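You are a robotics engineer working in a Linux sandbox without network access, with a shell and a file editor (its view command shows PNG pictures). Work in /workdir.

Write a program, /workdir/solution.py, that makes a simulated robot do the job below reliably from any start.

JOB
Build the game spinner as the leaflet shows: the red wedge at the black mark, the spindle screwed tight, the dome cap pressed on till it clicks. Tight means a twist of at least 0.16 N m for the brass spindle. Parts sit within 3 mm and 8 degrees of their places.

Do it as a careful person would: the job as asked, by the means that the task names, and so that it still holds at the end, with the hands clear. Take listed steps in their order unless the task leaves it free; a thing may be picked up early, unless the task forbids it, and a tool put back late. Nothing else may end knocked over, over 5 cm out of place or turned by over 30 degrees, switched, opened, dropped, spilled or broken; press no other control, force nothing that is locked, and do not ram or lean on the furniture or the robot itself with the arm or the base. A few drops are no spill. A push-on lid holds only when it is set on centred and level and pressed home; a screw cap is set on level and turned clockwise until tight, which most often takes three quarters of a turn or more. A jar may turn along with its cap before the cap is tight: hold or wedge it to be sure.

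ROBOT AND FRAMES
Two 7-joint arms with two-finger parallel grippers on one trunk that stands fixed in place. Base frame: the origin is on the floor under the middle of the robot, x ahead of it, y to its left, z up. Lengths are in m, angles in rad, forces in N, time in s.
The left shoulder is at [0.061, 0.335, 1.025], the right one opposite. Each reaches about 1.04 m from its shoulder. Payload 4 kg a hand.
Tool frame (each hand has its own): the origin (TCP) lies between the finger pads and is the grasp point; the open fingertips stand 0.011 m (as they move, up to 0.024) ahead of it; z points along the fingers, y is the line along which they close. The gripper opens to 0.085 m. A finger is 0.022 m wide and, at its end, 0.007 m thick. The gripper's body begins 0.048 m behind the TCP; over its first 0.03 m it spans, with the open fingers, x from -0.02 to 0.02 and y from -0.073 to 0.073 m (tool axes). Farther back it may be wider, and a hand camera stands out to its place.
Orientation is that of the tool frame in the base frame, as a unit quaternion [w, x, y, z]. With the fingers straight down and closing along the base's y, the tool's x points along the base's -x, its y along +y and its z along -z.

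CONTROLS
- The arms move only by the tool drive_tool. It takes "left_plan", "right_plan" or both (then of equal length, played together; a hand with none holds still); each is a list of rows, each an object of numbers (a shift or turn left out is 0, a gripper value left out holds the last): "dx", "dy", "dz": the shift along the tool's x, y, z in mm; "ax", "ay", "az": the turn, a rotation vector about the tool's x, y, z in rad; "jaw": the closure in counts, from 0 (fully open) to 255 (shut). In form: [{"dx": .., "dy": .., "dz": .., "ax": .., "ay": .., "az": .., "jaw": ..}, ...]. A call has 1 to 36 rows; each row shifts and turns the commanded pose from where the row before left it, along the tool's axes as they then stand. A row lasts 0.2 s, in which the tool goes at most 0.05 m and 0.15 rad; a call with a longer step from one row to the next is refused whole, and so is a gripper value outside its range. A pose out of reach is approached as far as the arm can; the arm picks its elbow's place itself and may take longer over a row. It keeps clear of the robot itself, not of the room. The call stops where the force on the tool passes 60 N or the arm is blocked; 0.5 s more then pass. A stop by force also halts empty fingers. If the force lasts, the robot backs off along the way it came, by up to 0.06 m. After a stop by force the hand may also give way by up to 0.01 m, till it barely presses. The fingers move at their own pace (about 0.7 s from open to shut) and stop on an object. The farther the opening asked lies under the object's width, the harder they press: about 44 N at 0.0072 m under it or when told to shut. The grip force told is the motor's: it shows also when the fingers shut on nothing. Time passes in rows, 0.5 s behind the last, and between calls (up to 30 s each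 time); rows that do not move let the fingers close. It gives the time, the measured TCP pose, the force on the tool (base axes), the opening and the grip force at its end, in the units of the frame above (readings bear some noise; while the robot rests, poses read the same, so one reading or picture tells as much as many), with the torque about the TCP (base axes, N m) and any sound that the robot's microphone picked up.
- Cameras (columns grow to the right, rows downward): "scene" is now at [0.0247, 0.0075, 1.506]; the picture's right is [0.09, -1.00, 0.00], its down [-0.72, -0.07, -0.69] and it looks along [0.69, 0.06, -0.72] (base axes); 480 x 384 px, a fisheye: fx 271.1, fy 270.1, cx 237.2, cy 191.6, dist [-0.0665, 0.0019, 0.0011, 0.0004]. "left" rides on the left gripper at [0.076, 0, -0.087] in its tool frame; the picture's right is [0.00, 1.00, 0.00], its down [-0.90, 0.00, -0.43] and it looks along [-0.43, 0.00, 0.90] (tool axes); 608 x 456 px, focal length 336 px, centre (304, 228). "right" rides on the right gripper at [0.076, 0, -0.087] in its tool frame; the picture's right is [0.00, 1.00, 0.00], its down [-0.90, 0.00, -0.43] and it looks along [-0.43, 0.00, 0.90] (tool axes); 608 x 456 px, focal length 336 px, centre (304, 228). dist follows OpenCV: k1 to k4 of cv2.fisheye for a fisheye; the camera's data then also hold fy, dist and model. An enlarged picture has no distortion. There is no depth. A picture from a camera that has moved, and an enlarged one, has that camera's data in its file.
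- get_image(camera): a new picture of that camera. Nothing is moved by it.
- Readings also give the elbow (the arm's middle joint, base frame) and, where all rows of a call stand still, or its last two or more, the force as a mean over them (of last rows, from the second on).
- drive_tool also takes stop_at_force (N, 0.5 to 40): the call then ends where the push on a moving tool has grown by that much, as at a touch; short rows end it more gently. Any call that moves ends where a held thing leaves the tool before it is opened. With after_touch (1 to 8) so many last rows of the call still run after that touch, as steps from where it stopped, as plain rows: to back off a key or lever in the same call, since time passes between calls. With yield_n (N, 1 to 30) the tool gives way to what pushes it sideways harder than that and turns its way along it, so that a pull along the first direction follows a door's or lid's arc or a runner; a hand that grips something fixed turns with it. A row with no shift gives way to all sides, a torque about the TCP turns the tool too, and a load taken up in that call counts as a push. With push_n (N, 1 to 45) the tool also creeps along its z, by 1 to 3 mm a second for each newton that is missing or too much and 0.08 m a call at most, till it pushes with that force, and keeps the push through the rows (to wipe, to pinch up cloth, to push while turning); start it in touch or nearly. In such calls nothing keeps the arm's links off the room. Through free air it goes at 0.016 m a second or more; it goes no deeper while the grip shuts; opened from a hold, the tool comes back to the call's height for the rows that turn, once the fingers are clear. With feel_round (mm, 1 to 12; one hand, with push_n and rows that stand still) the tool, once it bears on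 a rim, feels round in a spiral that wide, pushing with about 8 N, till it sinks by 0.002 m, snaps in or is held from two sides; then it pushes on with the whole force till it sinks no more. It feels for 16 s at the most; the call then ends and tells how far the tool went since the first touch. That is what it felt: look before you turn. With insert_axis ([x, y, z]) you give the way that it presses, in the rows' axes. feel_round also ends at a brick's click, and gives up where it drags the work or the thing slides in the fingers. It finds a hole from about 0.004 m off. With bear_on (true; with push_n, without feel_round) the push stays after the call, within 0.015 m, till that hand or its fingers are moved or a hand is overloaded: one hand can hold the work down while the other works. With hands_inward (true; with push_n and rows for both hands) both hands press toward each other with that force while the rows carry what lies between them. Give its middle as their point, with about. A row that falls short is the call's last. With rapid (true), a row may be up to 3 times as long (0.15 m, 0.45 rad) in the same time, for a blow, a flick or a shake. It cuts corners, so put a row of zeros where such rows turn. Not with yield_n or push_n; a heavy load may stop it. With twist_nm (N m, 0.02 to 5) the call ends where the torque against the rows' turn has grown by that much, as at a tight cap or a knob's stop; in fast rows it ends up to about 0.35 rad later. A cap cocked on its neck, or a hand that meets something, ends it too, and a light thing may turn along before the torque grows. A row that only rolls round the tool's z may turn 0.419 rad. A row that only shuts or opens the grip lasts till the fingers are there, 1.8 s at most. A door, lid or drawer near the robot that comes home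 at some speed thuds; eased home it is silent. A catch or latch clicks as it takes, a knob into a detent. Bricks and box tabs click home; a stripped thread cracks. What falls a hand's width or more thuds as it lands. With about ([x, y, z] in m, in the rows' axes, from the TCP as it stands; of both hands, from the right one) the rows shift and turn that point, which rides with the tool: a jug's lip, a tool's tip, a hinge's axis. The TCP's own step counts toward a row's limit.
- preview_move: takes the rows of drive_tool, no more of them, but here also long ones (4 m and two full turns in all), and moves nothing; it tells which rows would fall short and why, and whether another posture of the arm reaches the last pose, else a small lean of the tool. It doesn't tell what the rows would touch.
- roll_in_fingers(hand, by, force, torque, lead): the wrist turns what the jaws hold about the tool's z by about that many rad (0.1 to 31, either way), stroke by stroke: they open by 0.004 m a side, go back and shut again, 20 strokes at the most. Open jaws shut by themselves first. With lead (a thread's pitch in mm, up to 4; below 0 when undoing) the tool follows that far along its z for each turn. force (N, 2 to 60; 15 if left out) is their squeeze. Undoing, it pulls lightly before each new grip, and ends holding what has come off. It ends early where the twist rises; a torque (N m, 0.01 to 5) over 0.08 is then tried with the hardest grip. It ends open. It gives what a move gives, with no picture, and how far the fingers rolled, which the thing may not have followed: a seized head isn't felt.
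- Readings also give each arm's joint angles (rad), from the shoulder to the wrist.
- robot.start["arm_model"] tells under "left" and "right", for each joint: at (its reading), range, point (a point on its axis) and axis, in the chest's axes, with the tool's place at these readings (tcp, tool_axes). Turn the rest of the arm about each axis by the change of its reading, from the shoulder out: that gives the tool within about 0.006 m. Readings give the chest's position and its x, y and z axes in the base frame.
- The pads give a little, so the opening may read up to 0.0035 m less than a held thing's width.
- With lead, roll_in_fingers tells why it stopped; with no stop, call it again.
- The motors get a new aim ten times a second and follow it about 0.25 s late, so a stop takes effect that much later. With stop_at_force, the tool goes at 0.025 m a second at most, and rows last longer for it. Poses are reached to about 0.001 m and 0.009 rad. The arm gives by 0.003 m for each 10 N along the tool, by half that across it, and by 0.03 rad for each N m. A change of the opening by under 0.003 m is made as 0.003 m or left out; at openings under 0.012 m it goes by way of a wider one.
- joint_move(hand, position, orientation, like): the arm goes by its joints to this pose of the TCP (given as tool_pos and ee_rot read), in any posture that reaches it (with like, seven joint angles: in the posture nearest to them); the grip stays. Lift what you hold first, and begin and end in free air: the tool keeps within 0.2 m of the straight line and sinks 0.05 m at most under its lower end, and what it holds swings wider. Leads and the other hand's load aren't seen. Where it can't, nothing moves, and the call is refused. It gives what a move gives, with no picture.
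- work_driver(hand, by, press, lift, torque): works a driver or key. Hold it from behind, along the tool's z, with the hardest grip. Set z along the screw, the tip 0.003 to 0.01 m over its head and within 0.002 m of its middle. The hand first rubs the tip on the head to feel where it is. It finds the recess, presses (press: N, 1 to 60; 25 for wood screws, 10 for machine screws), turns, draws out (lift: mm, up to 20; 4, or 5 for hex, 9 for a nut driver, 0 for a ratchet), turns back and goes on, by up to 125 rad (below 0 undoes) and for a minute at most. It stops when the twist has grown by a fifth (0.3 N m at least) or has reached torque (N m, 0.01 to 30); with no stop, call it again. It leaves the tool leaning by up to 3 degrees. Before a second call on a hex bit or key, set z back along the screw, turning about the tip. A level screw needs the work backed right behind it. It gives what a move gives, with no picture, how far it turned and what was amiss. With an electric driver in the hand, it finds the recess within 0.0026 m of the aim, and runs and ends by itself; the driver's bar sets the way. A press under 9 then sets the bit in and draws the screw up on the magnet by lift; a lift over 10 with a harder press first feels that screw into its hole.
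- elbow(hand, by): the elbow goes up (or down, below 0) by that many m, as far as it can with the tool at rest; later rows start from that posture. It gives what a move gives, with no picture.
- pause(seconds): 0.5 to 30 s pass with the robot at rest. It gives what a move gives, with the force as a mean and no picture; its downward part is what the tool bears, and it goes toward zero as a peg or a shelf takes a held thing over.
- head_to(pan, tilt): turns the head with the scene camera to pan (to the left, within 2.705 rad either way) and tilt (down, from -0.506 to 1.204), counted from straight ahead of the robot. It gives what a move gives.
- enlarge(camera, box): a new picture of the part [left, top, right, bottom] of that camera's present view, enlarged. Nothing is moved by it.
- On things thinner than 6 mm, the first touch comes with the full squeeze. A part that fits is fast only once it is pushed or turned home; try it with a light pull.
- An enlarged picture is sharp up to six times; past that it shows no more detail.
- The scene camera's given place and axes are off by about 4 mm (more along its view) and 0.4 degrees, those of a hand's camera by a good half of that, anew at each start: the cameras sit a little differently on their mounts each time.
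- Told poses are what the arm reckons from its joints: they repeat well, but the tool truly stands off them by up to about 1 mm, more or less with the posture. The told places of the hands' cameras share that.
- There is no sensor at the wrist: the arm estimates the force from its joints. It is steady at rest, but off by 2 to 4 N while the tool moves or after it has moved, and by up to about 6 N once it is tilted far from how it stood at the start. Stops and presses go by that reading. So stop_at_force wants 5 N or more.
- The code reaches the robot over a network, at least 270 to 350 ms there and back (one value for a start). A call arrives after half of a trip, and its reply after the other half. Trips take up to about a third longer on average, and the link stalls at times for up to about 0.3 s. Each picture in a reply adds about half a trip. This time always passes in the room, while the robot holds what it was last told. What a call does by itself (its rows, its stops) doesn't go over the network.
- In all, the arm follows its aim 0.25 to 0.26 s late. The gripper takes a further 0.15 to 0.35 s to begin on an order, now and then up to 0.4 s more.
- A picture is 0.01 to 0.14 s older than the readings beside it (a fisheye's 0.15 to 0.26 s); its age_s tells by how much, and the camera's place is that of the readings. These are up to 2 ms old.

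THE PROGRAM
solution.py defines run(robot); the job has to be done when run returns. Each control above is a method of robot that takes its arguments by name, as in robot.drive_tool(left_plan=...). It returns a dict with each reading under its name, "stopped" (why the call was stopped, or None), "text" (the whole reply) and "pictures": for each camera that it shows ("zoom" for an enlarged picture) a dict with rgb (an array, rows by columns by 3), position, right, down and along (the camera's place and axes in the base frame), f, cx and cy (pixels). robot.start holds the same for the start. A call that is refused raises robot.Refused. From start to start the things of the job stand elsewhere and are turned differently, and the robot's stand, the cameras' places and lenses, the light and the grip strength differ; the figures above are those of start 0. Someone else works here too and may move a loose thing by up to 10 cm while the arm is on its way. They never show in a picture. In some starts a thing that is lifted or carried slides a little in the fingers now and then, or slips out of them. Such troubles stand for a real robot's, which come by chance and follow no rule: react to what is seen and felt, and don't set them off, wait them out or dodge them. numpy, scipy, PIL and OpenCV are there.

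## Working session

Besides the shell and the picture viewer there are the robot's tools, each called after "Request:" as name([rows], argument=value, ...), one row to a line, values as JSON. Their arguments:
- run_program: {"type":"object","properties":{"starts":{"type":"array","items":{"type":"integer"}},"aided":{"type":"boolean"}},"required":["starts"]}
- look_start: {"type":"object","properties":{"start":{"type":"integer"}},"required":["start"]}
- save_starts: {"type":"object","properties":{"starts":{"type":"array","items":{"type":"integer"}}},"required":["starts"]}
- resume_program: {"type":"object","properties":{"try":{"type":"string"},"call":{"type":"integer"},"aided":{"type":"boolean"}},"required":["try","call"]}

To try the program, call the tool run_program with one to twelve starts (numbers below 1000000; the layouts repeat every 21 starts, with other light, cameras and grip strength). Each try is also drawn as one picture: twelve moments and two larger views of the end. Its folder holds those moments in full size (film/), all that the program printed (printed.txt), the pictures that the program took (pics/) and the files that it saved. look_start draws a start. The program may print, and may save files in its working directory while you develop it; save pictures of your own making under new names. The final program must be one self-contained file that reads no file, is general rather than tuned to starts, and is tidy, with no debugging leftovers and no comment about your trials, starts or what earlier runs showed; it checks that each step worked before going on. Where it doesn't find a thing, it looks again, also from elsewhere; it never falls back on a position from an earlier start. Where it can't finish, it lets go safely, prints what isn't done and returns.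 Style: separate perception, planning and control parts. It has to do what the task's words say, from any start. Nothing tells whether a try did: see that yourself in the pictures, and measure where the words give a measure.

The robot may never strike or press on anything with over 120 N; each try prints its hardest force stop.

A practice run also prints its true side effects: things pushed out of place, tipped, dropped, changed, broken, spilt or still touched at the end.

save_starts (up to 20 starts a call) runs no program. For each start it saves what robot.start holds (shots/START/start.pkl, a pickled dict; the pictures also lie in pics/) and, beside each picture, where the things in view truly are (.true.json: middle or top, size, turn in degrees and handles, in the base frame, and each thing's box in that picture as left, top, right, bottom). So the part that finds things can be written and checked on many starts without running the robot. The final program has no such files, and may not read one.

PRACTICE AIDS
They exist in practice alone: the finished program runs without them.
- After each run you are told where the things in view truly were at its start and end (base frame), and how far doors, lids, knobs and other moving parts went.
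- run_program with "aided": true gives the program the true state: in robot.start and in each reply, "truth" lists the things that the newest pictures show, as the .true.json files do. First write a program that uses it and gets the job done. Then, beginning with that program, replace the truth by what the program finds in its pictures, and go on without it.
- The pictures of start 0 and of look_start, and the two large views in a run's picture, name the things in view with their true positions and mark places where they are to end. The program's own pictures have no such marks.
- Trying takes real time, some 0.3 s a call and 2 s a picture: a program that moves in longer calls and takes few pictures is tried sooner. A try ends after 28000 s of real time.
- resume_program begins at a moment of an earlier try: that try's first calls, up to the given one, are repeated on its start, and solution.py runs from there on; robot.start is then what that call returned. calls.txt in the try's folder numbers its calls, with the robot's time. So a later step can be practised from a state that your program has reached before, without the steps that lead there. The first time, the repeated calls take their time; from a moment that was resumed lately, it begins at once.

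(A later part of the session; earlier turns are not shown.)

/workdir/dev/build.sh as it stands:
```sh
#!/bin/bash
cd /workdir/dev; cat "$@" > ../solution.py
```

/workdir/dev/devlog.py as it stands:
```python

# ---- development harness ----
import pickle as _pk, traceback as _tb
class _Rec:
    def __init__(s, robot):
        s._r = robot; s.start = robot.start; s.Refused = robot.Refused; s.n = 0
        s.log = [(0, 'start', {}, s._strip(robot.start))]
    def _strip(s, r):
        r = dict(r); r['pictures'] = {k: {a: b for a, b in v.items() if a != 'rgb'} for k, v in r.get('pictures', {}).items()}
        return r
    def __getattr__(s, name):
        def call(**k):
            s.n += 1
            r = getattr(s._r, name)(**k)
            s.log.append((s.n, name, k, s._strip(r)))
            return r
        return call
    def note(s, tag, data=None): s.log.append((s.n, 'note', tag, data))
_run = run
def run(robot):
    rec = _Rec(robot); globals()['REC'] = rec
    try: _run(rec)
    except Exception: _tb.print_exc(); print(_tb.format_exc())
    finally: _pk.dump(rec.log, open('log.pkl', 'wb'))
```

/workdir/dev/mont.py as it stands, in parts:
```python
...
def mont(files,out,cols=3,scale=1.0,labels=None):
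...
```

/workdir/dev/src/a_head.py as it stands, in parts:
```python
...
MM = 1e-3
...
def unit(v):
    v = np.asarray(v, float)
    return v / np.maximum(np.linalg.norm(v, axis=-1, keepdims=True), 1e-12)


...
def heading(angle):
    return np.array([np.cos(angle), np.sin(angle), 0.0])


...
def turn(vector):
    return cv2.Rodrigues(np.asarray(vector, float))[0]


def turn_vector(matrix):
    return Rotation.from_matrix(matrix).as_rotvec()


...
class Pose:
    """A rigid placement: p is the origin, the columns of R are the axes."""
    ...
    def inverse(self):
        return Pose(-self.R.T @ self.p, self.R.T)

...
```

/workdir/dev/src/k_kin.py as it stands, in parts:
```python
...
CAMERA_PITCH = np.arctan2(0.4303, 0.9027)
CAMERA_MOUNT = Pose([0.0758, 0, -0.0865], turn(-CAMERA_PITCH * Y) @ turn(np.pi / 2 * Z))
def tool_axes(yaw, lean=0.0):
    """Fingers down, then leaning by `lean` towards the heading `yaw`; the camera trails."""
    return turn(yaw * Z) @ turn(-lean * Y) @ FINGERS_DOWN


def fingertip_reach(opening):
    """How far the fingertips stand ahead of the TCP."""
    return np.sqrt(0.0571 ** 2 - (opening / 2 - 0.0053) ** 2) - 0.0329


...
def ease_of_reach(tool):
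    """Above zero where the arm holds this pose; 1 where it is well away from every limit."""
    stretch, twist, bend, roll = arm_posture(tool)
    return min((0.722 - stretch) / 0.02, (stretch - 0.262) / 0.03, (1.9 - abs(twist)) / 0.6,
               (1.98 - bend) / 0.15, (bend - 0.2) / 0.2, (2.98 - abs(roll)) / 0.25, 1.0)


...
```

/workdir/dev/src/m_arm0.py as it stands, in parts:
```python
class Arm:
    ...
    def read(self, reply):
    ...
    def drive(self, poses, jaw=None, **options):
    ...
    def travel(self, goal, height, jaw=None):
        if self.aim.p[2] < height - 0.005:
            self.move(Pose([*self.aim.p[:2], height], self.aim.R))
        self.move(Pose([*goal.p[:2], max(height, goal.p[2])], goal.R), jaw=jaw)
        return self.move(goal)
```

View /workdir/dev/m.png

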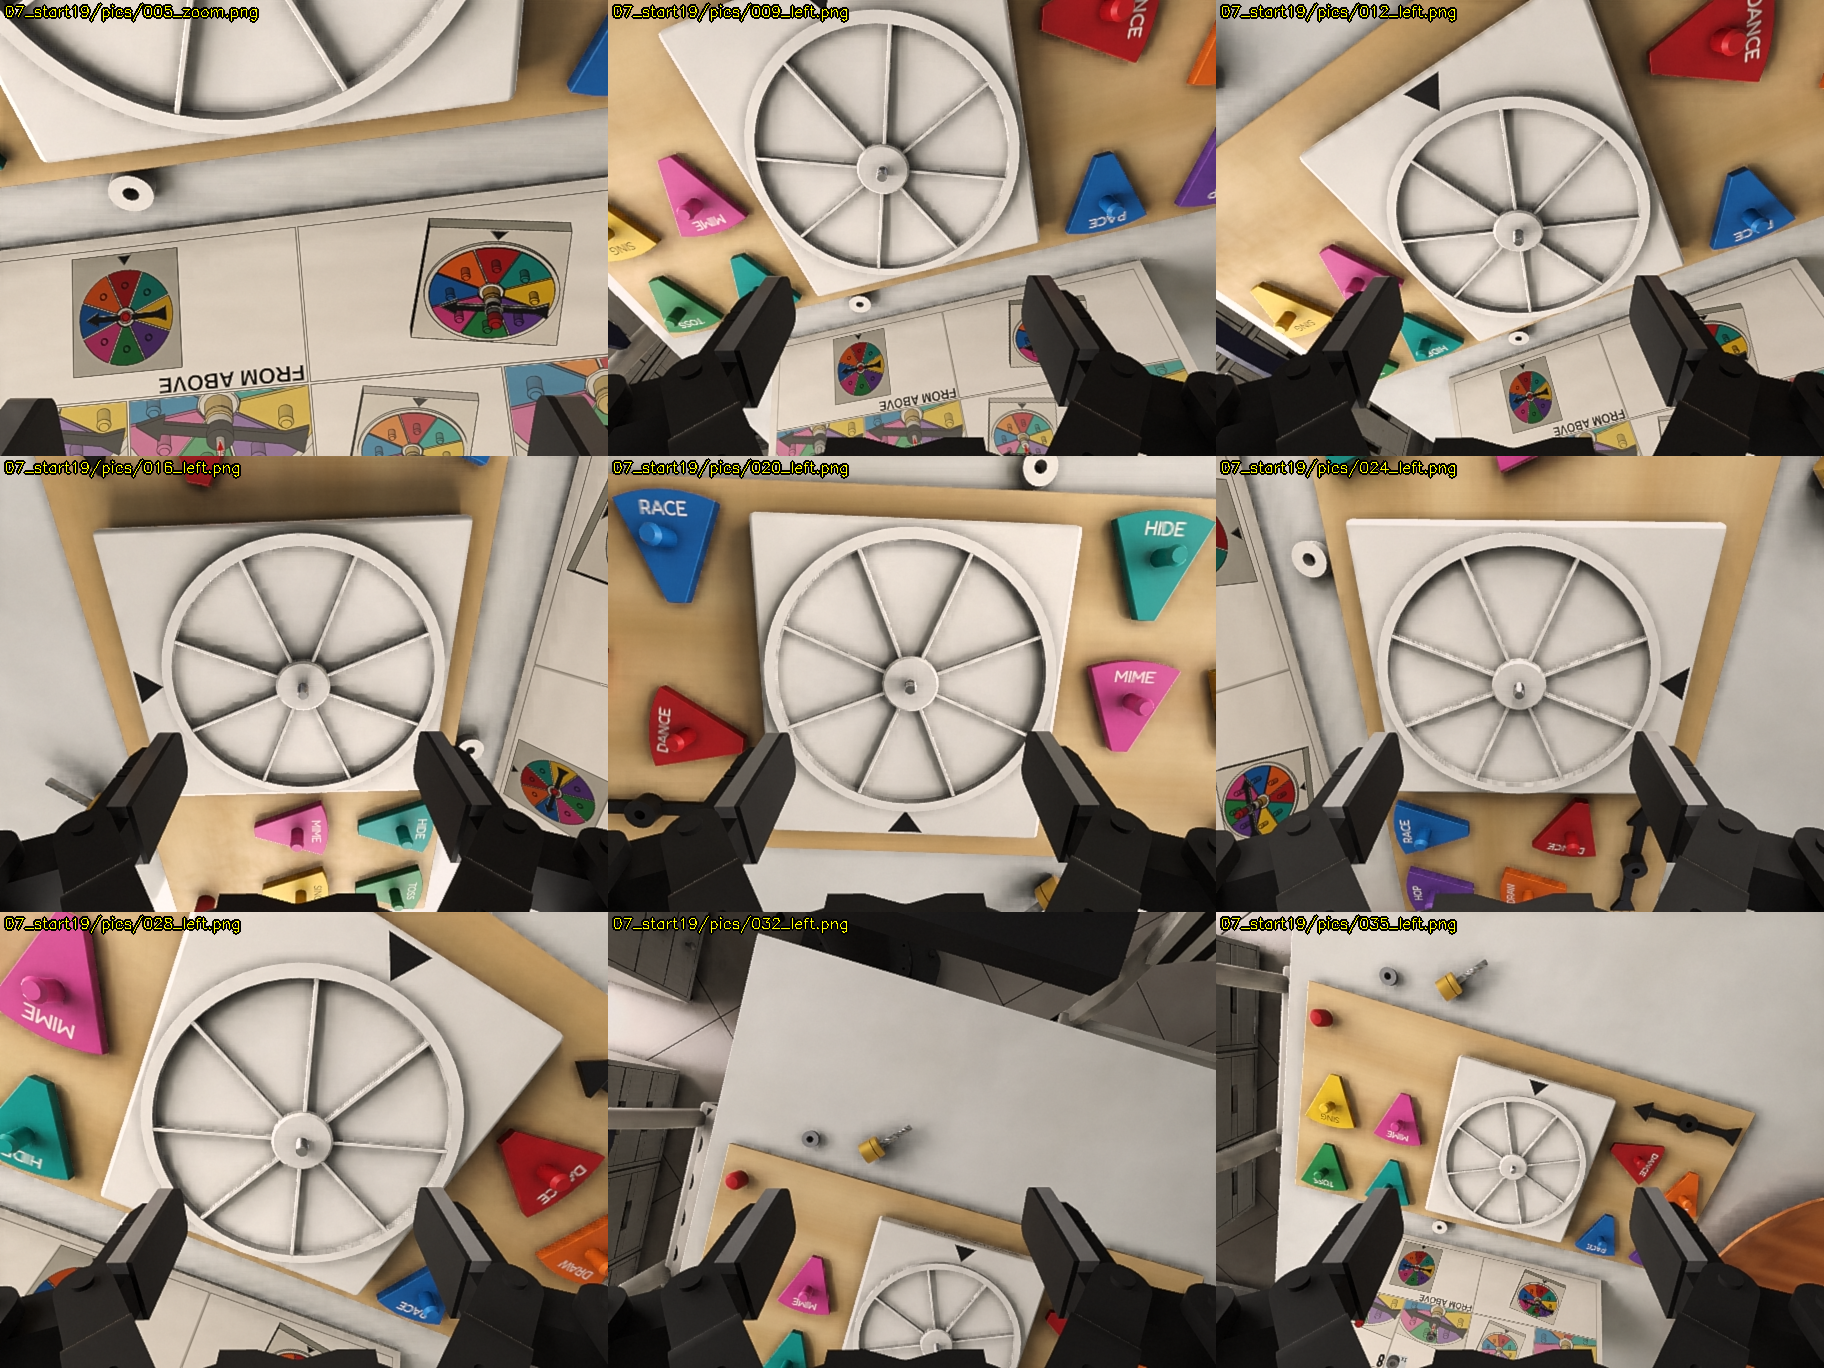

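```bash
cd /workdir/dev; cat ../runs/007_start19/calls.txt | head -12 | tr '\n' ';'; cat > src/b_shapes.py <<'E'

# --------------------------------------------------------------------------------------
# Shapes: convex solids and the edges that a camera sees of them
# --------------------------------------------------------------------------------------

def circle(radius, z=0.0, centre=(0, 0), count=36):
    angles = np.arange(count) * 2 * np.pi / count
    return np.column_stack([centre[0] + radius * np.cos(angles), centre[1] + radius * np.sin(angles),
                            np.full(count, z)])


def level(outline, z):
    return np.column_stack([outline, np.full(len(outline), z)])


def edge_samples(starts, ends, first, second, sharp, spacing):
    """Rows of point, direction, the two adjoining face normals and a crease flag."""
    counts = np.maximum(1, np.round(np.linalg.norm(ends - starts, axis=1) / spacing)).astype(int)
    index = np.repeat(np.arange(len(starts)), counts)
    share = np.concatenate([(np.arange(n) + 0.5) / n for n in counts])[:, None]
    along = (ends - starts)[index]
    return np.column_stack([starts[index] + share * along, unit(along), first[index], second[index],
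                            np.broadcast_to(sharp, len(starts))[index]])


def marking(points, normal, spacing, closed=True):
    """Edges that lie in a face: the mouth of a hole, a printed outline."""
    starts, ends = (points, np.roll(points, -1, 0)) if closed else (points[:-1], points[1:])
    normals = np.tile(normal, (len(starts), 1))
    return edge_samples(starts, ends, normals, normals, True, spacing)


class Solid:
    """A convex solid through anticlockwise outlines (mm) at rising heights."""

    def __init__(self, outlines, spacing=2.0):
        rings = np.array(outlines, float)
        onward = np.roll(rings, -1, 1)
        sides = unit(np.cross(onward[1:] - rings[:-1], rings[1:] - onward[:-1]))
        count = rings.shape[1]
        stack = np.concatenate([np.tile(-Z, (1, count, 1)), sides, np.tile(Z, (1, count, 1))])
        rims = rings, onward, stack[:-1], stack[1:]
        risers = rings[:-1], rings[1:], np.roll(sides, 1, 1), sides
        starts, ends, first, second = (np.concatenate([a.reshape(-1, 3), b.reshape(-1, 3)])
                                       for a, b in zip(rims, risers))
        self.edges = edge_samples(starts, ends, first, second, (first * second).sum(1) < 0.9, spacing)
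        self.normals = np.concatenate([sides.reshape(-1, 3), [-Z, Z]])
        self.offsets = (self.normals * np.concatenate([rings[:-1].reshape(-1, 3), rings[[0, -1], 0]])).sum(1) * MM
        self.corners = rings.reshape(-1, 3) * MM

    def hides(self, points, eye, swell):
        """Which points have this solid, swollen by `swell`, between themselves and the eye."""
        depth = self.offsets + swell - points @ self.normals.T
        rate = (eye - points) @ self.normals.T
        crossing = depth / np.where(np.abs(rate) < 1e-12, 1e-12, rate)
        enter = np.where(rate < 0, crossing, 0).max(1)
        leave = np.where(rate >= 0, crossing, 1).min(1)
        return enter < leave

    def clearance(self, points):
        return (points @ self.normals.T - self.offsets).max(1)


def lathe(profile, centre=(0, 0), spacing=2.0):
    return Solid([circle(radius, z, centre) for radius, z in profile], spacing)


def prism(outline, bottom, top, spacing=2.0):
    return Solid([level(outline, bottom), level(outline, top)], spacing)


def box(x0, x1, y0, y1, bottom, top, spacing=2.0):
    return prism([(x0, y0), (x1, y0), (x1, y1), (x0, y1)], bottom, top, spacing)


class Shape:
    """A rigid thing: convex solids plus further edges (mm)."""

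    def __init__(self, solids, markings=(), outlined=None):
        self.solids = solids
        edges = np.concatenate([solid.edges for solid in solids[:outlined]] + list(markings))
        self.points, self.tangents = edges[:, :3] * MM, edges[:, 3:6]
        self.first, self.second, self.sharp = edges[:, 6:9], edges[:, 9:12], edges[:, 12] > 0
        self.corners = np.concatenate([solid.corners for solid in solids])
        self.middle = (self.corners.min(0) + self.corners.max(0)) / 2
        self.radius = np.linalg.norm(self.corners - self.middle, axis=1).max()

    def hides(self, points, eye, swell):
        return np.any([solid.hides(points, eye, swell) for solid in self.solids], axis=0)

    def clearance(self, points):
        return np.min([solid.clearance(points) for solid in self.solids], axis=0)

    def seen_edges(self, eye):
        """Indices of the edge samples seen from `eye`, and which of them are contours."""
        sight = eye - self.points
        first, second = (self.first * sight).sum(1) > 0, (self.second * sight).sum(1) > 0
        index = np.flatnonzero((first ^ second) | (self.sharp & first & second))
        index = index[~self.hides(self.points[index], eye, -0.12 * MM)]
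        return index, (first ^ second)[index]

E
cat > src/d_fit.py <<'E'

# --------------------------------------------------------------------------------------
# Perception: pictures and the fitting of shapes to their edges
# --------------------------------------------------------------------------------------

class View:
    """One picture of the hand camera, with the tool's pose at that moment."""

    def __init__(self, picture, opening, mount=CAMERA_MOUNT):
        self.rgb = np.asarray(picture["rgb"], np.float32)
        self.tone = cv2.GaussianBlur(np.log(self.rgb + 25), (0, 0), 0.7)
        axes = Rotation.from_matrix(np.column_stack([picture[k] for k in ("right", "down", "along")]))
        self.tool = Pose(picture["position"], axes.as_matrix()) @ CAMERA_MOUNT.inverse()
        self.camera = self.tool @ mount
        self.focal, self.centre = picture["f"], np.array([picture["cx"], picture["cy"]]) - 0.5
        self.size = np.array(self.rgb.shape[1::-1])
        self.opening = opening

    def project(self, points, camera=None):
        local = (camera or self.camera).inverse()(points)
        return self.centre + self.focal * local[..., :2] / np.maximum(local[..., 2:], 1e-3)

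    def on_level(self, pixels, z):
        """Where the rays through these pixels meet the horizontal plane at height z."""
        slopes = (np.asarray(pixels, float) - self.centre) / self.focal
        rays = slopes @ self.camera.R[:, :2].T + self.camera.z
        return self.camera.p + rays * (z - self.camera.p[2]) / np.minimum(rays[..., 2:], -0.05)

    def inside(self, pixels, margin=0):
        return np.all((pixels >= margin) & (pixels <= self.size - 1 - margin), axis=-1)

    def pixel_size(self, point):
        return (np.asarray(point) - self.camera.p) @ self.camera.z / self.focal


def sample(image, pixels):
    pixels = np.asarray(pixels, np.float32)
    grid = pixels.reshape(-1, pixels.shape[-2], 2) if pixels.ndim > 2 else pixels[None]
    values = cv2.remap(image, grid, None, cv2.INTER_LINEAR, borderMode=cv2.BORDER_REPLICATE)
    return values.reshape(pixels.shape[:-1] + image.shape[2:])


def outline(view, shape, pose, others=(), camera=None):
    """Visible edge samples: their place on the shape, in the picture, and their normals there."""
    camera = camera or view.camera
    index, contour = shape.seen_edges(pose.inverse()(camera.p))
    points = pose(shape.points[index])
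    pixels = view.project(points, camera)
    keep = view.inside(pixels, 4)
    for other, place in others:
        back = place.inverse()
        keep &= ~other.hides(back(points), back(camera.p), 0.7 * MM)
    along = unit(view.project(points + 0.1 * MM * shape.tangents[index] @ pose.R.T, camera) - pixels)
    return shape.points[index][keep], pixels[keep], (along[:, ::-1] * [1, -1])[keep], contour[keep]


def find_edges(view, pixels, normals, reach):
    """Offset to, and strength of, the likeliest edge along each normal within `reach` pixels."""
    step = max(0.5, reach / 24)
    offsets = np.arange(-reach - 2 * step, reach + 2.01 * step, step)
    line = pixels[:, None] + offsets[None, :, None] * normals[:, None]
    sideways = (normals[:, ::-1] * [1, -1])[:, None]
    profile = sum(sample(view.tone, line + shift * sideways) for shift in (-1.5, 0, 1.5)) / 3
    slope = np.linalg.norm(profile[:, 2:] - profile[:, :-2], axis=2) / (2 * step)
    before, here, after = slope[:, :-2], slope[:, 1:-1], slope[:, 2:]
    offsets = offsets[2:-2]
    merit = ((here >= before) & (here > after)) * np.sqrt(np.minimum(here, 0.15)) \
        * np.exp(-0.5 * (offsets / (0.7 * reach)) ** 2)
    rows, best = np.arange(len(pixels)), merit.argmax(1)
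    a, b, c = before[rows, best], here[rows, best], after[rows, best]
    fine = np.clip(0.5 * (c - a) / np.maximum(2 * b - a - c, 1e-6), -0.5, 0.5)
    return offsets[best] + step * fine, b * (merit[rows, best] > 0)


def solve(residuals, values, weights, scale, rounds=5):
    """Robust Gauss-Newton; the values are in units of their prior spread around zero."""
    for _ in range(rounds):
        now = residuals(values)
        slopes = np.column_stack([(residuals(values + step) - now) / 1e-4 for step in 1e-4 * np.eye(len(values))])
        trust = weights / (1 + (now / scale) ** 2) ** 2 / scale ** 2
        normal = slopes.T @ (trust[:, None] * slopes) + np.eye(len(values))
        values = values - np.linalg.solve(normal, slopes.T @ (trust * now) + values)
    return values

E
cat > dl.py <<'E'
"""dev: load a logged run"""
import pickle,glob,cv2,json,numpy as np
def load(d):
    log=pickle.load(open(d+'/log.pkl','rb'))
    files=sorted(f for f in glob.glob(d+'/pics/*.png') if not f.split('/')[-1].startswith('000'))
    out=[];tag=None;k=0;last=log[0][3]
    for n,name,kw,r in log:
        if name=='note': tag=kw; continue
        if 'left_opening' in r: last=r
        if name=='start':
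            for c,p in r['pictures'].items(): p['rgb']=cv2.imread(d+'/pics/000_%s.png'%c)[:,:,::-1].copy()
            continue
        for c,p in r['pictures'].items():
            if 'png' in p: p['rgb']=cv2.imdecode(np.frombuffer(p['png'],np.uint8),1)
            else: p['rgb']=cv2.imread(files[k])[:,:,::-1].copy()
            k+=1
            out.append(dict(tag=tag,n=n,pic=p,last=last,truth={t['name']:t for t in r.get('truth',[])}))
    return log,out
def draw(view,items,scale=2,crop=None):
    im=cv2.resize(np.clip(view.rgb,0,255).astype(np.uint8)[:,:,::-1],None,fx=scale,fy=scale,interpolation=cv2.INTER_CUBIC).copy()
    for px,col in items:
        for u in px: cv2.circle(im,tuple(np.round(((u+0.5)*scale-0.5)*16).astype(int)),14,col,-1,cv2.LINE_AA,4)
    return im
E
cat > dims_base.py <<'E'
import sys; 
exec(open('src/a_head.py').read()+open('src/k_kin.py').read()+open('src/b_shapes.py').read()+open('src/d_fit.py').read())
from dl import *; from mont import mont
np.set_printoptions(precision=3,suppress=True,linewidth=200)
log,pics=load('../runs/007_start0')
for p in pics:
    v=View(p['pic'],0.085); r=p['last']
    w,x,y,z=r['left_ee_rot']; R=Rotation.from_quat([x,y,z,w]).as_matrix()
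    print(p['tag'],v.tool.R.T@(v.tool.p-r['left_tool_pos'])*1000,turn_vector(R.T@v.tool.R)*1000)
# rectify
ims=[]
for z in (0.781,0.789):
  for p in pics[2:7:2]:
    v=View(p['pic'],0.085)
    g=np.arange(-135,135,0.5)*MM
    P=np.stack(np.meshgrid(0.705-g,0.37-g,indexing='ij')+(np.full((len(g),len(g)),z),),-1)
    im=sample(v.rgb,v.project(P)).astype(np.uint8)[:,:,::-1].copy()
    for k in range(0,540,20): cv2.line(im,(k+10,268),(k+10,272),(0,0,255)); cv2.line(im,(268,k+10),(272,k+10),(0,0,255))
    ims.append(im)
mont(ims,'m.png',3)
E
python3 dims_base.py
```

```text
1 3.1 s drive_tool;2 6.2 s drive_tool;3 8.0 s drive_tool;4 8.4 s enlarge;5 10.1 s drive_tool;6 11.2 s drive_tool;7 11.6 s get_image;8 13.3 s drive_tool;9 14.3 s drive_tool;10 14.7 s get_image;11 17.6 s drive_tool;12 18.7 s drive_tool;leaf [ 0.384  0.043 -0.116] [ 0.853  0.921 -0.112]
back [ 0.157  0.08  -0.007] [ 0.658 -0.093  1.325]
cal0 [ 0.402 -0.093 -0.147] [ 1.306 -0.983  0.824]
cal1 [ 0.153 -0.422 -0.046] [ 1.053 -2.574 -0.258]
cal2 [-0.408  0.089  0.05 ] [-0.936 -1.698 -0.179]
cal3 [-0.09   0.171  0.212] [-1.639  1.063 -0.723]
cal4 [0.067 0.329 0.211] [0.061 1.115 0.595]
front [-0.145  0.334  0.285] [0.591 1.715 1.534]
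board [-0.303  0.325  0.32 ] [0.569 0.65  0.597]
```

View /workdir/dev/m.png

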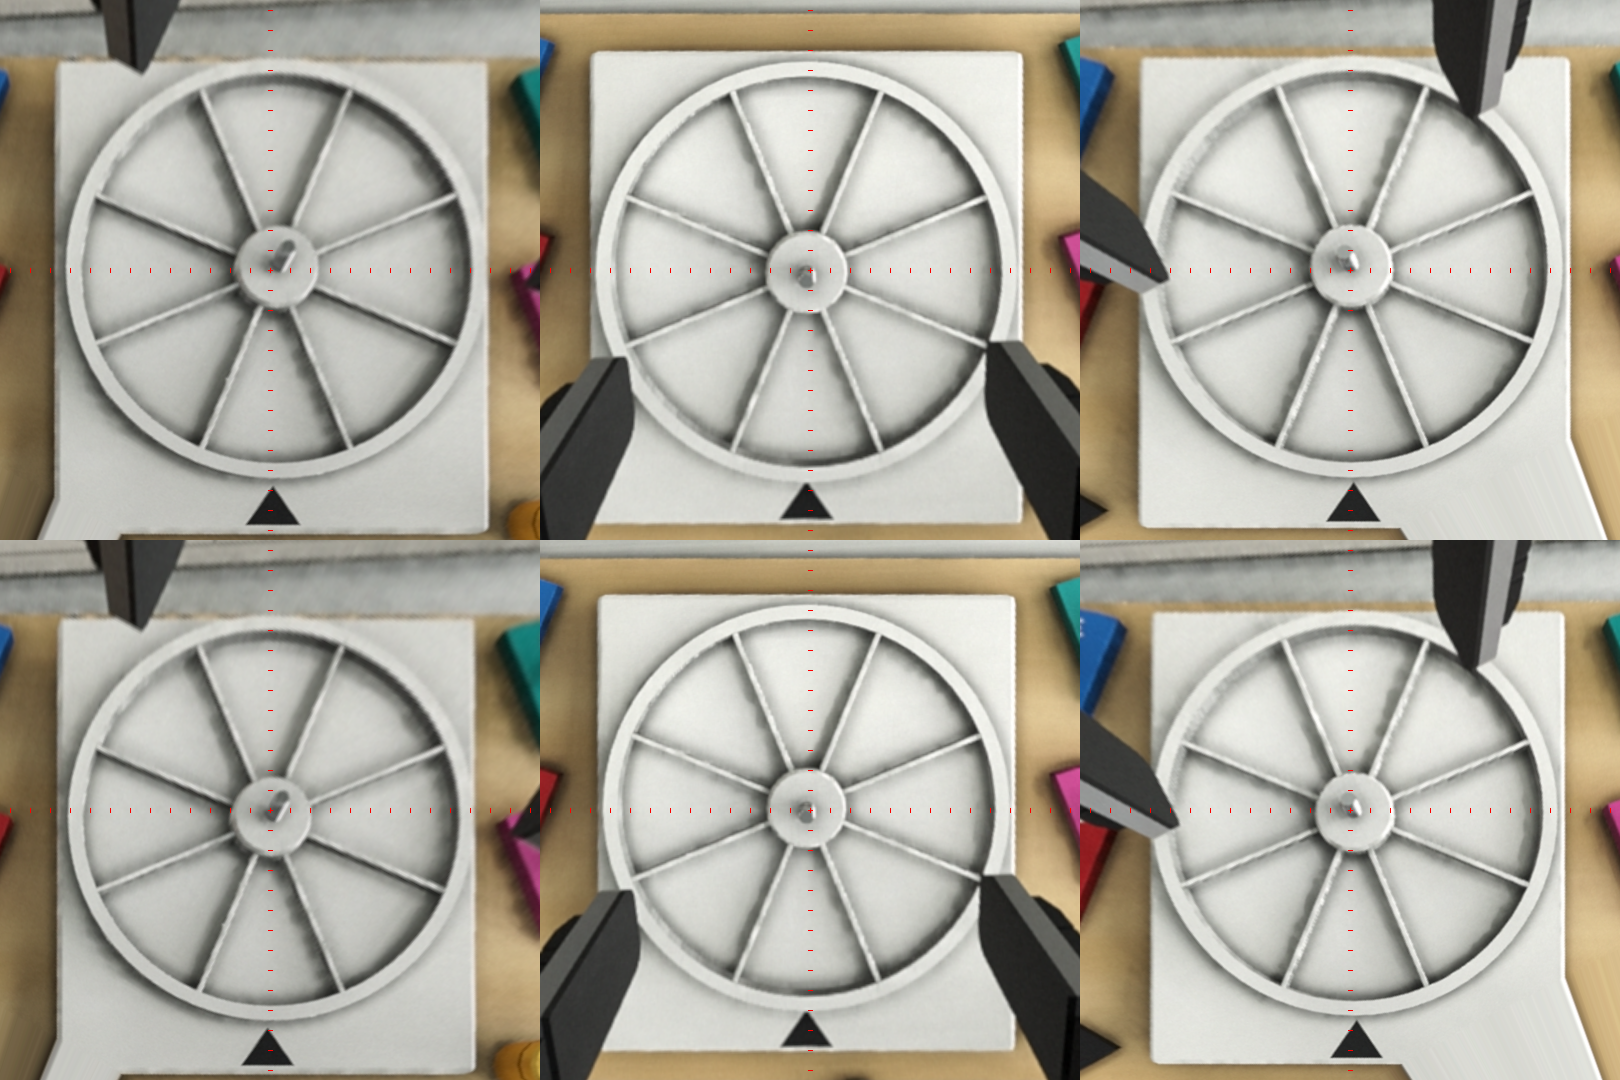

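```bash
cd /workdir/dev; cat > core.py <<'E'
import sys,os
_d='/workdir/dev/src/'
exec(''.join(open(_d+f).read() for f in ('a_head.py','k_kin.py','b_shapes.py','d_fit.py')))
from dl import *; from mont import mont
np.set_printoptions(precision=3,suppress=True,linewidth=200)
def fingers(opening):
    half,tip=opening/2/MM,fingertip_reach(opening)/MM
    solids=[]
    for s in (1,-1):
        ys=sorted((s*half,s*(half+7.5))); solids.append(box(-11,11,*ys,tip-38,tip))
    for s in (1,-1):
        def rect(x,y0,y1,z):
            a,b=sorted((s*y0,s*y1)); return level([(-x,a),(x,a),(x,b),(-x,b)],z)
        solids.append(Solid([rect(20,min(half,20)-8,80,-62),rect(19,half+1,half+24,tip-38),rect(9,half+6,half+12,tip-14)]))
    solids.append(box(-38,38,-45,45,-90,-48))
    return Shape(solids,outlined=2)
def ring_edge(r,z,outward,spacing=4):
    p=circle(r,z,count=120); q=np.roll(p,-1,0); n=unit((p+q)*[1,1,0])*outward
    return edge_samples(p,q,np.tile(Z,(len(p),1)),n,True,99)
E
cat > dims_base.py <<'E'
from core import *
from scipy.optimize import least_squares
names='ri ro hr hubr hubh hubc m0 m1 mw studh'.split()
d0=np.array([97,104,8,19.5,8,1.2,-127,-109,13,24.])
def base_shape(d):
    ri,ro,hr,hubr,hubh,hubc,m0,m1,mw,studh=d
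    return Shape([lathe([(hubr,0),(hubr,hubh-hubc),(hubr-hubc,hubh)],spacing=99),lathe([(4,hubh),(4,studh-1.2),(2.8,studh)],spacing=99)],
      [ring_edge(ri,hr,-1),ring_edge(ro,hr,1),marking(np.concatenate([np.linspace(a,b,9)[:-1] for a,b in (([m0,mw,0],[m0,-mw,0]),([m0,-mw,0],[m1,0,0]),([m1,0,0],[m0,mw,0]))]),Z,99)])
starts=[0,7,12,16,19,20]
V={};c0={}
for s in starts:
    log,pics=load('../runs/007_start%d'%s)
    b=pics[2]['truth']['spinner base']; yaw=np.radians(b['yaw']+90)
    c0[s]=(np.array(b['centre'])+0.01*heading(yaw)-[0,0,0.002],yaw)
    V[s]=[View(p['pic'],0.0853) for p in pics[1:]]
F=fingers(0.0853)
NP=12
def unpack(x,k,s):
    u=x[len(d0)+k*NP:][:NP]
    mount=CAMERA_MOUNT@Pose(u[:3]*MM,turn(u[3:6]*1e-3))
    pose=Pose(c0[s][0]+u[6:9]*MM,turn((c0[s][1]+u[9]*1e-3)*Z))
    return mount,pose,1+u[10]*1e-3,u[11]*1e-3
def proj(v,cam,fs,k1,P):
    l=cam.inverse()(P); n=l[:,:2]/l[:,2:]
    return v.centre+v.focal*fs*n*(1+k1*(n**2).sum(1,keepdims=True))
x=np.concatenate([d0,np.zeros(NP*len(starts))])
for reach in (8,6,4,3,2,2):
    sh=base_shape(x[:len(d0)]); obs=[]
    for k,s in enumerate(starts):
        mount,pose,fs,k1=unpack(x,k,s)
        for v in V[s]:
            cam=v.tool@mount
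            idx,_=sh.seen_edges(pose.inverse()(cam.p)); P=pose(sh.points[idx])
            b=v.tool.inverse(); keep=~F.hides(b(P),b(cam.p),1.5*MM)
            px=proj(v,cam,fs,k1,P); al=unit(proj(v,cam,fs,k1,P+1e-4*sh.tangents[idx]@pose.R.T)-px); n=al[:,::-1]*[1,-1]
            keep&=v.inside(px,5)
            if keep.sum()<5: continue
            o,st=find_edges(v,px[keep],n[keep],reach)
            obs.append((k,s,v,idx[keep],px[keep]+o[:,None]*n[keep],n[keep],np.sqrt(np.minimum(st/0.08,1))))
    cache={}
    def res(x):
        key=x[:len(d0)].tobytes()
        if key not in cache: cache[key]=base_shape(x[:len(d0)])
        sh=cache[key]; U=[unpack(x,k,s) for k,s in enumerate(starts)]; out=[]
        for k,s,v,idx,q,n,w in obs:
            mount,pose,fs,k1=U[k]
            out.append(w*((proj(v,v.tool@mount,fs,k1,pose(sh.points[idx]))-q)*n).sum(1))
        out.append((x[:len(d0)]-d0)*(0.3 if reach>4 else 0.03)); out.append(x[len(d0):]*np.tile([.05]*10+[.02,.02],len(starts)))
        return np.concatenate(out)
    r=least_squares(res,x,loss='cauchy',f_scale=reach/5,max_nfev=8,diff_step=None); x=r.x
    print(reach,np.median(np.abs(r.fun)),dict(zip(names,x[:len(d0)].round(2).tolist())))
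print(x[len(d0):].reshape(-1,NP).round(2))
ims=[]
for k,s,v,idx,q,n,w in obs[:6]:
    mount,pose,fs,k1=unpack(x,k,s)
    ims.append(draw(v,[(proj(v,v.tool@mount,fs,k1,pose(sh.points[idx])),(0,0,255)),(outline(v,F,v.tool,camera=v.tool@mount)[1],(0,255,0))],1.5))
mont(ims[1:5],'m.png',2)
E
time python3 dims_base.py
```

```text
8 0.5955745486547203 {'ri': 95.95, 'ro': 103.62, 'hr': 4.88, 'hubr': 19.93, 'hubh': 5.95, 'hubc': 0.45, 'm0': -126.02, 'm1': -107.15, 'mw': 13.11, 'studh': 19.97}
6 0.31017826659211145 {'ri': 95.81, 'ro': 103.3, 'hr': 4.62, 'hubr': 20.06, 'hubh': 5.28, 'hubc': 0.06, 'm0': -125.67, 'm1': -106.78, 'mw': 13.25, 'studh': 20.07}
4 0.28160424897974135 {'ri': 95.79, 'ro': 103.23, 'hr': 4.97, 'hubr': 20.07, 'hubh': 5.36, 'hubc': -0.08, 'm0': -125.69, 'm1': -106.69, 'mw': 13.28, 'studh': 20.4}
3 0.26629004180067006 {'ri': 95.78, 'ro': 103.19, 'hr': 5.05, 'hubr': 20.09, 'hubh': 5.45, 'hubc': -0.07, 'm0': -125.67, 'm1': -106.66, 'mw': 13.29, 'studh': 20.49}
2 0.2503526239727848 {'ri': 95.76, 'ro': 103.15, 'hr': 5.18, 'hubr': 20.1, 'hubh': 5.56, 'hubc': -0.07, 'm0': -125.66, 'm1': -106.62, 'mw': 13.3, 'studh': 20.64}
2 0.2485516008093535 {'ri': 95.75, 'ro': 103.14, 'hr': 5.2, 'hubr': 20.1, 'hubh': 5.58, 'hubc': -0.06, 'm0': -125.65, 'm1': -106.63, 'mw': 13.28, 'studh': 20.67}
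[[ 1.33  0.28 -1.4  -4.05  1.98  2.81 -0.33  0.3   1.61 -1.54 -2.15 -2.74]
 [-1.35  1.3   3.08 -0.85  1.59 -4.65 -0.41 -0.64  2.6  -9.5  -0.85  2.07]
 [ 0.38 -0.1   0.41  2.74 -3.78 -4.02 -0.19 -0.36  2.44  3.41 -2.36 -0.57]
 [-1.59 -0.98  1.29 -2.96 -1.25 -1.54  0.31  0.29  2.51 -0.82 -0.69  2.24]
 [ 1.75  0.79 -1.4   2.58 -1.32  4.43 -0.12 -0.44  0.3   1.25 -3.48  2.48]
 [-2.66  0.84 -0.9  -0.08 -3.8  -0.81  0.07  0.88  2.56 -5.3  -1.8  -3.6 ]]
real	0m23.194s
user	0m27.105s
sys	0m1.087s
```

View /workdir/dev/m.png

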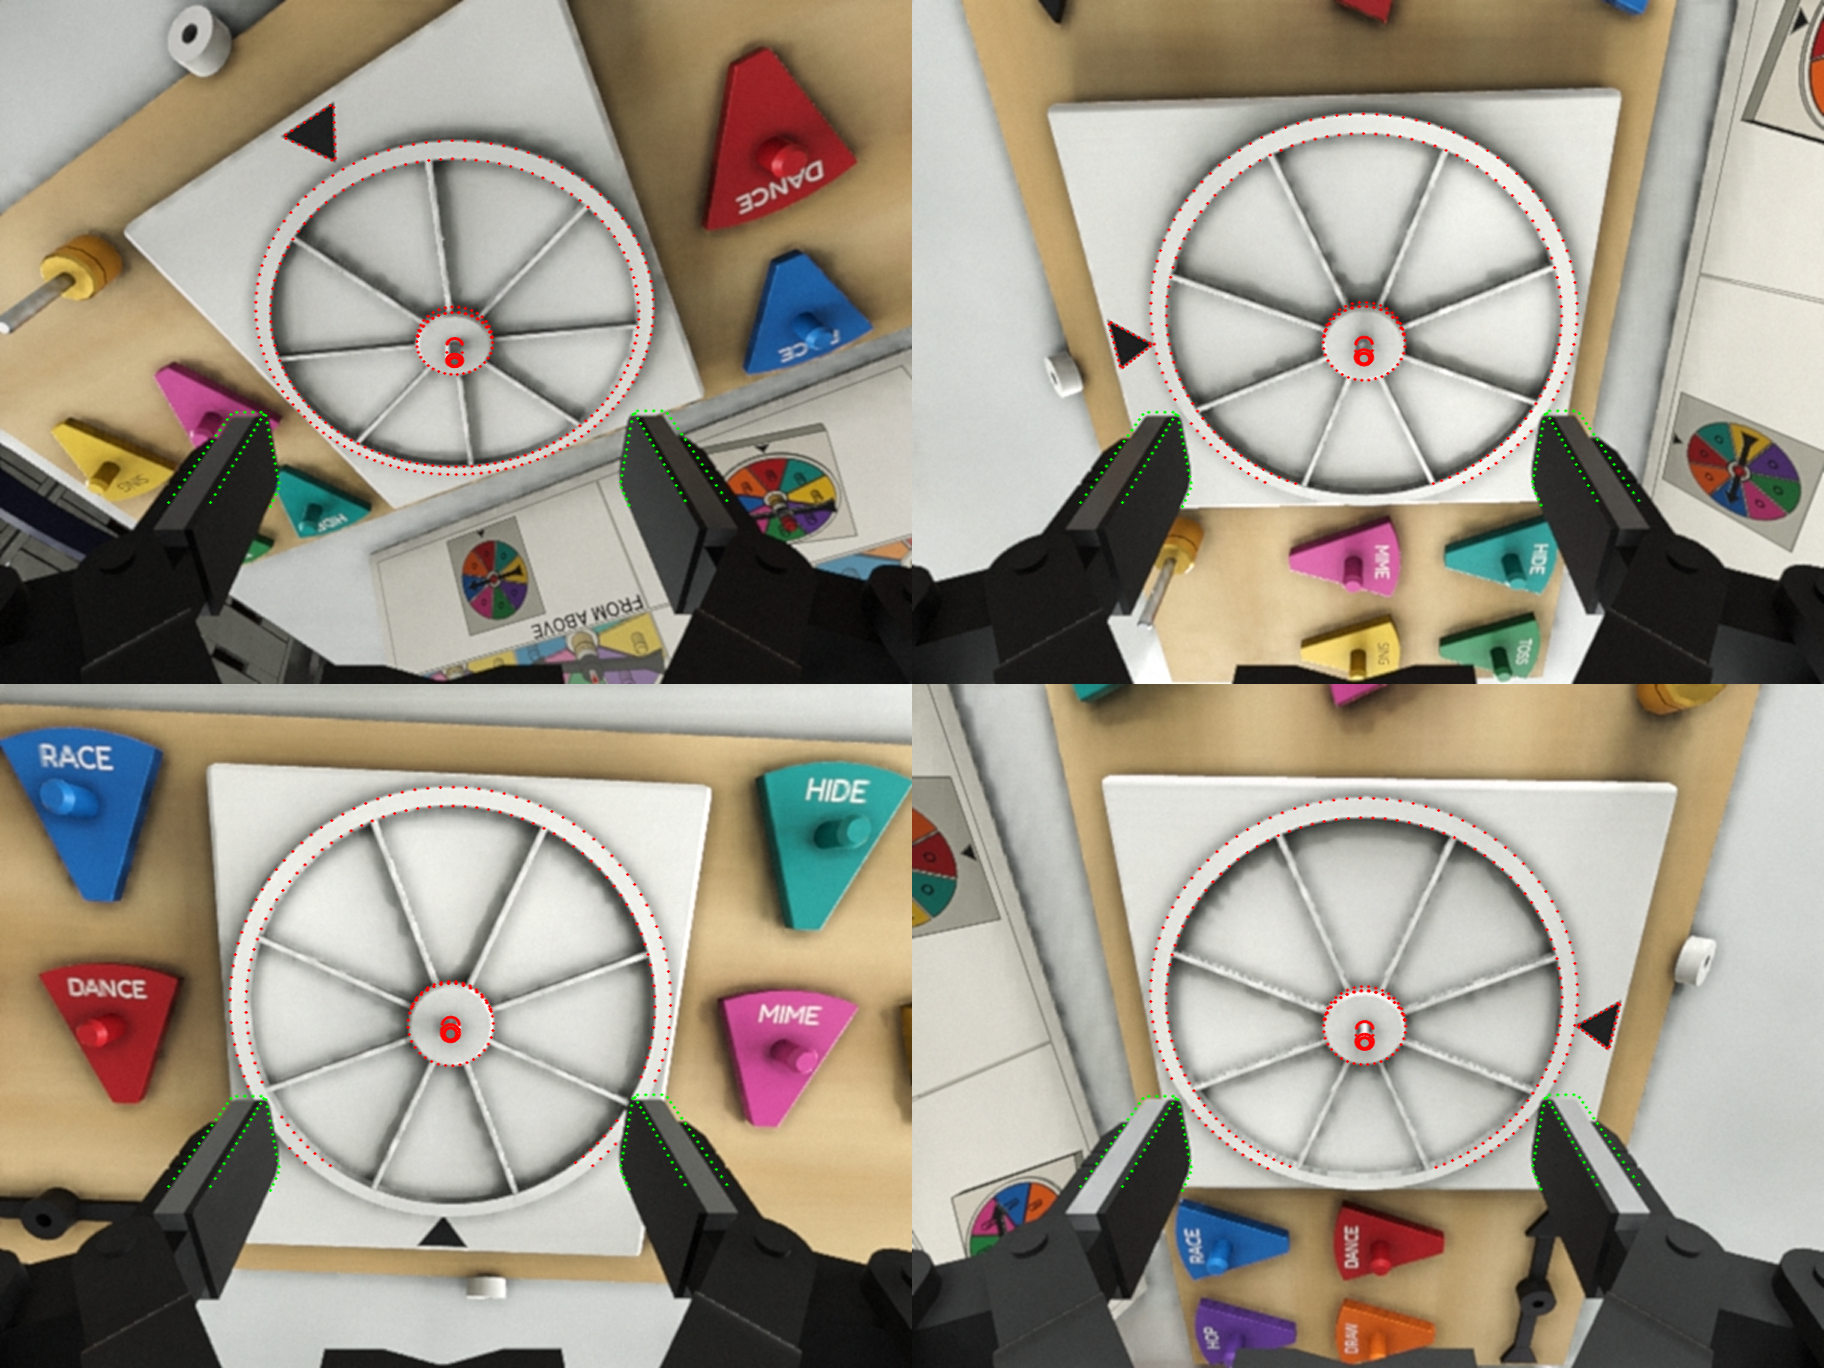

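```bash
cd /workdir/dev; python3 - <<'E'
s=open('devlog.py').read()
s=s.replace("r = dict(r); r['pictures'] = {k: {a: b for a, b in v.items() if a != 'rgb'} for k, v in r.get('pictures', {}).items()}",
"r = dict(r); r['pictures'] = {k: {a: b for a, b in v.items() if a != 'rgb'} for k, v in r.get('pictures', {}).items()}; r.pop('text', None) if r.get('left_joint angles') is None else None")
open('devlog.py','w').write(s)
E
cat > exp_dims.py <<'E'
def camera_pose(point, dist, yaw, pitch):
    R = tool_axes(yaw, pitch - CAMERA_PITCH)
    along = (Pose(R=R) @ CAMERA_MOUNT).z
    return Pose(np.array(point) - dist * along - R @ CAMERA_MOUNT.p, R)
def run(robot):
    L = Arm(robot, 'left'); Rr = Arm(robot, 'right')
    th = {t['name']: t for t in robot.start['truth']}
    b = th['spinner base']; yaw = np.radians(b['yaw'] + 90)
    hub = np.array(b['centre']) + 0.01 * heading(yaw)
    p = Rr.aim.p.copy(); goal = np.array([0.40, -0.30, 1.12])
    Rr.drive([Pose(p + (goal - p) * (i + 1) / 10, Rr.aim.R) for i in range(10)])
    def shot(tag, pose, ks):
        if ease_of_reach(pose) < 0: return
        r = L.travel(pose, 0.87)
        if r["stopped"] or np.linalg.norm(L.pose.p-pose.p)>0.003: print(tag, np.round((L.pose.p - pose.p) * 1000, 1), r['stopped'])
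        for k in ks:
            robot.note(tag)
            robot.get_image(camera='left') if k == 1 else robot.enlarge(camera='left', box=[int(304-304/k), int(228-228/k), int(304+304/k), int(228+228/k)])
    for yw, pitch, d in [(-0.5, 0.9, 0.22), (-0.5, 0.45, 0.19), (-1.6, 0.44, 0.19), (-1.6, 0.9, 0.22), (-3.1, 0.25, 0.19), (-3.1, 0.6, 0.22), (-4.7, 0.44, 0.19), (-4.7, 0.9, 0.22), (-5.8, 0.42, 0.3), (-5.8, 0.6, 0.42)]:
        shot('base', camera_pose(hub+[0,0,0.008], d, yw, pitch), (1, 4))
    for name, k in (('red game wedge', 2.5), ('spinner arrow', 1.5), ('brass spindle', 3), ('nylon bush', 6), ('top collar', 6), ('dome cap', 6)):
        c = np.array(th[name]['centre'])
        for yw, pitch in [(-0.5, 1.0), (-0.5, 0.35), (-2.0, 0.8), (-3.3, 0.2), (-3.3, 0.8), (-4.7, 0.45), (-4.7, 1.0)]:
            shot(name, camera_pose(c, 0.22 if pitch > 0.7 or 'spindle' in name else 0.19, yw, pitch), (k, 4) if 'arrow' in name else (k,))
    shot('fingers', Pose([0.4, 0.55, 0.9], tool_axes(-1.0)), (1,))
    for j in (0, 80, 160, 200):
        L.drive([L.aim], jaw=j); robot.note('fingers'); robot.enlarge(camera='left', box=[104, 156, 504, 456])
E
./build.sh src/a_head.py src/k_kin.py src/m_arm0.py exp_dims.py devlog.py
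```

```text
(no output)
```

Request:
run_program(starts=[0], aided=true)

```text
start 0: the program ran to its end; ended at 261 s after 183 calls; force stops 0; side effects: none; picture: runs/008_start0/film.png
truly, at the start (base frame, m): spinner base middle [0.695, 0.37, 0.783], turned -90.0 degrees; red game wedge middle [0.687, 0.542, 0.774], turned -90.0 degrees; teal game wedge middle [0.792, 0.198, 0.774], turned -90.0 degrees; yellow game wedge middle [0.687, 0.102, 0.774], turned -90.0 degrees; purple game wedge middle [0.792, 0.638, 0.774], turned -90.0 degrees; green game wedge middle [0.792, 0.102, 0.774], turned -90.0 degrees; pink game wedge middle [0.687, 0.198, 0.774], turned -90.0 degrees; blue game wedge middle [0.792, 0.542, 0.774], turned -90.0 degrees; orange game wedge middle [0.687, 0.638, 0.774], turned -90.0 degrees; nylon bush middle [0.534, 0.342, 0.762], turned -178.0 degrees; spinner arrow middle [0.58, 0.592, 0.767], turned -90.0 degrees; top collar middle [0.485, 0.187, 0.754], turned 148.0 degrees; brass spindle middle [0.58, 0.22, 0.795], turned -90.0 degrees; dome cap middle [0.388, 0.279, 0.76], turned 130.0 degrees; spinner board middle [0.69, 0.37, 0.755], turned -90.0 degrees
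truly, at the end (base frame, m): spinner base middle [0.695, 0.37, 0.783], turned -90.0 degrees; red game wedge middle [0.687, 0.542, 0.774], turned -90.0 degrees; teal game wedge middle [0.792, 0.198, 0.774], turned -90.0 degrees; yellow game wedge middle [0.687, 0.102, 0.774], turned -90.0 degrees; purple game wedge middle [0.792, 0.638, 0.774], turned -90.0 degrees; green game wedge middle [0.792, 0.102, 0.774], turned -90.0 degrees; pink game wedge middle [0.687, 0.198, 0.774], turned -90.0 degrees; blue game wedge middle [0.792, 0.542, 0.774], turned -90.0 degrees; orange game wedge middle [0.687, 0.638, 0.774], turned -90.0 degrees; nylon bush middle [0.534, 0.342, 0.762], turned -178.0 degrees; spinner arrow middle [0.58, 0.592, 0.767], turned -90.0 degrees; brass spindle middle [0.58, 0.22, 0.795], turned -90.0 degrees; dome cap middle [0.388, 0.279, 0.76], turned 130.0 degrees; spinner board middle [0.69, 0.37, 0.755], turned -90.0 degrees
```

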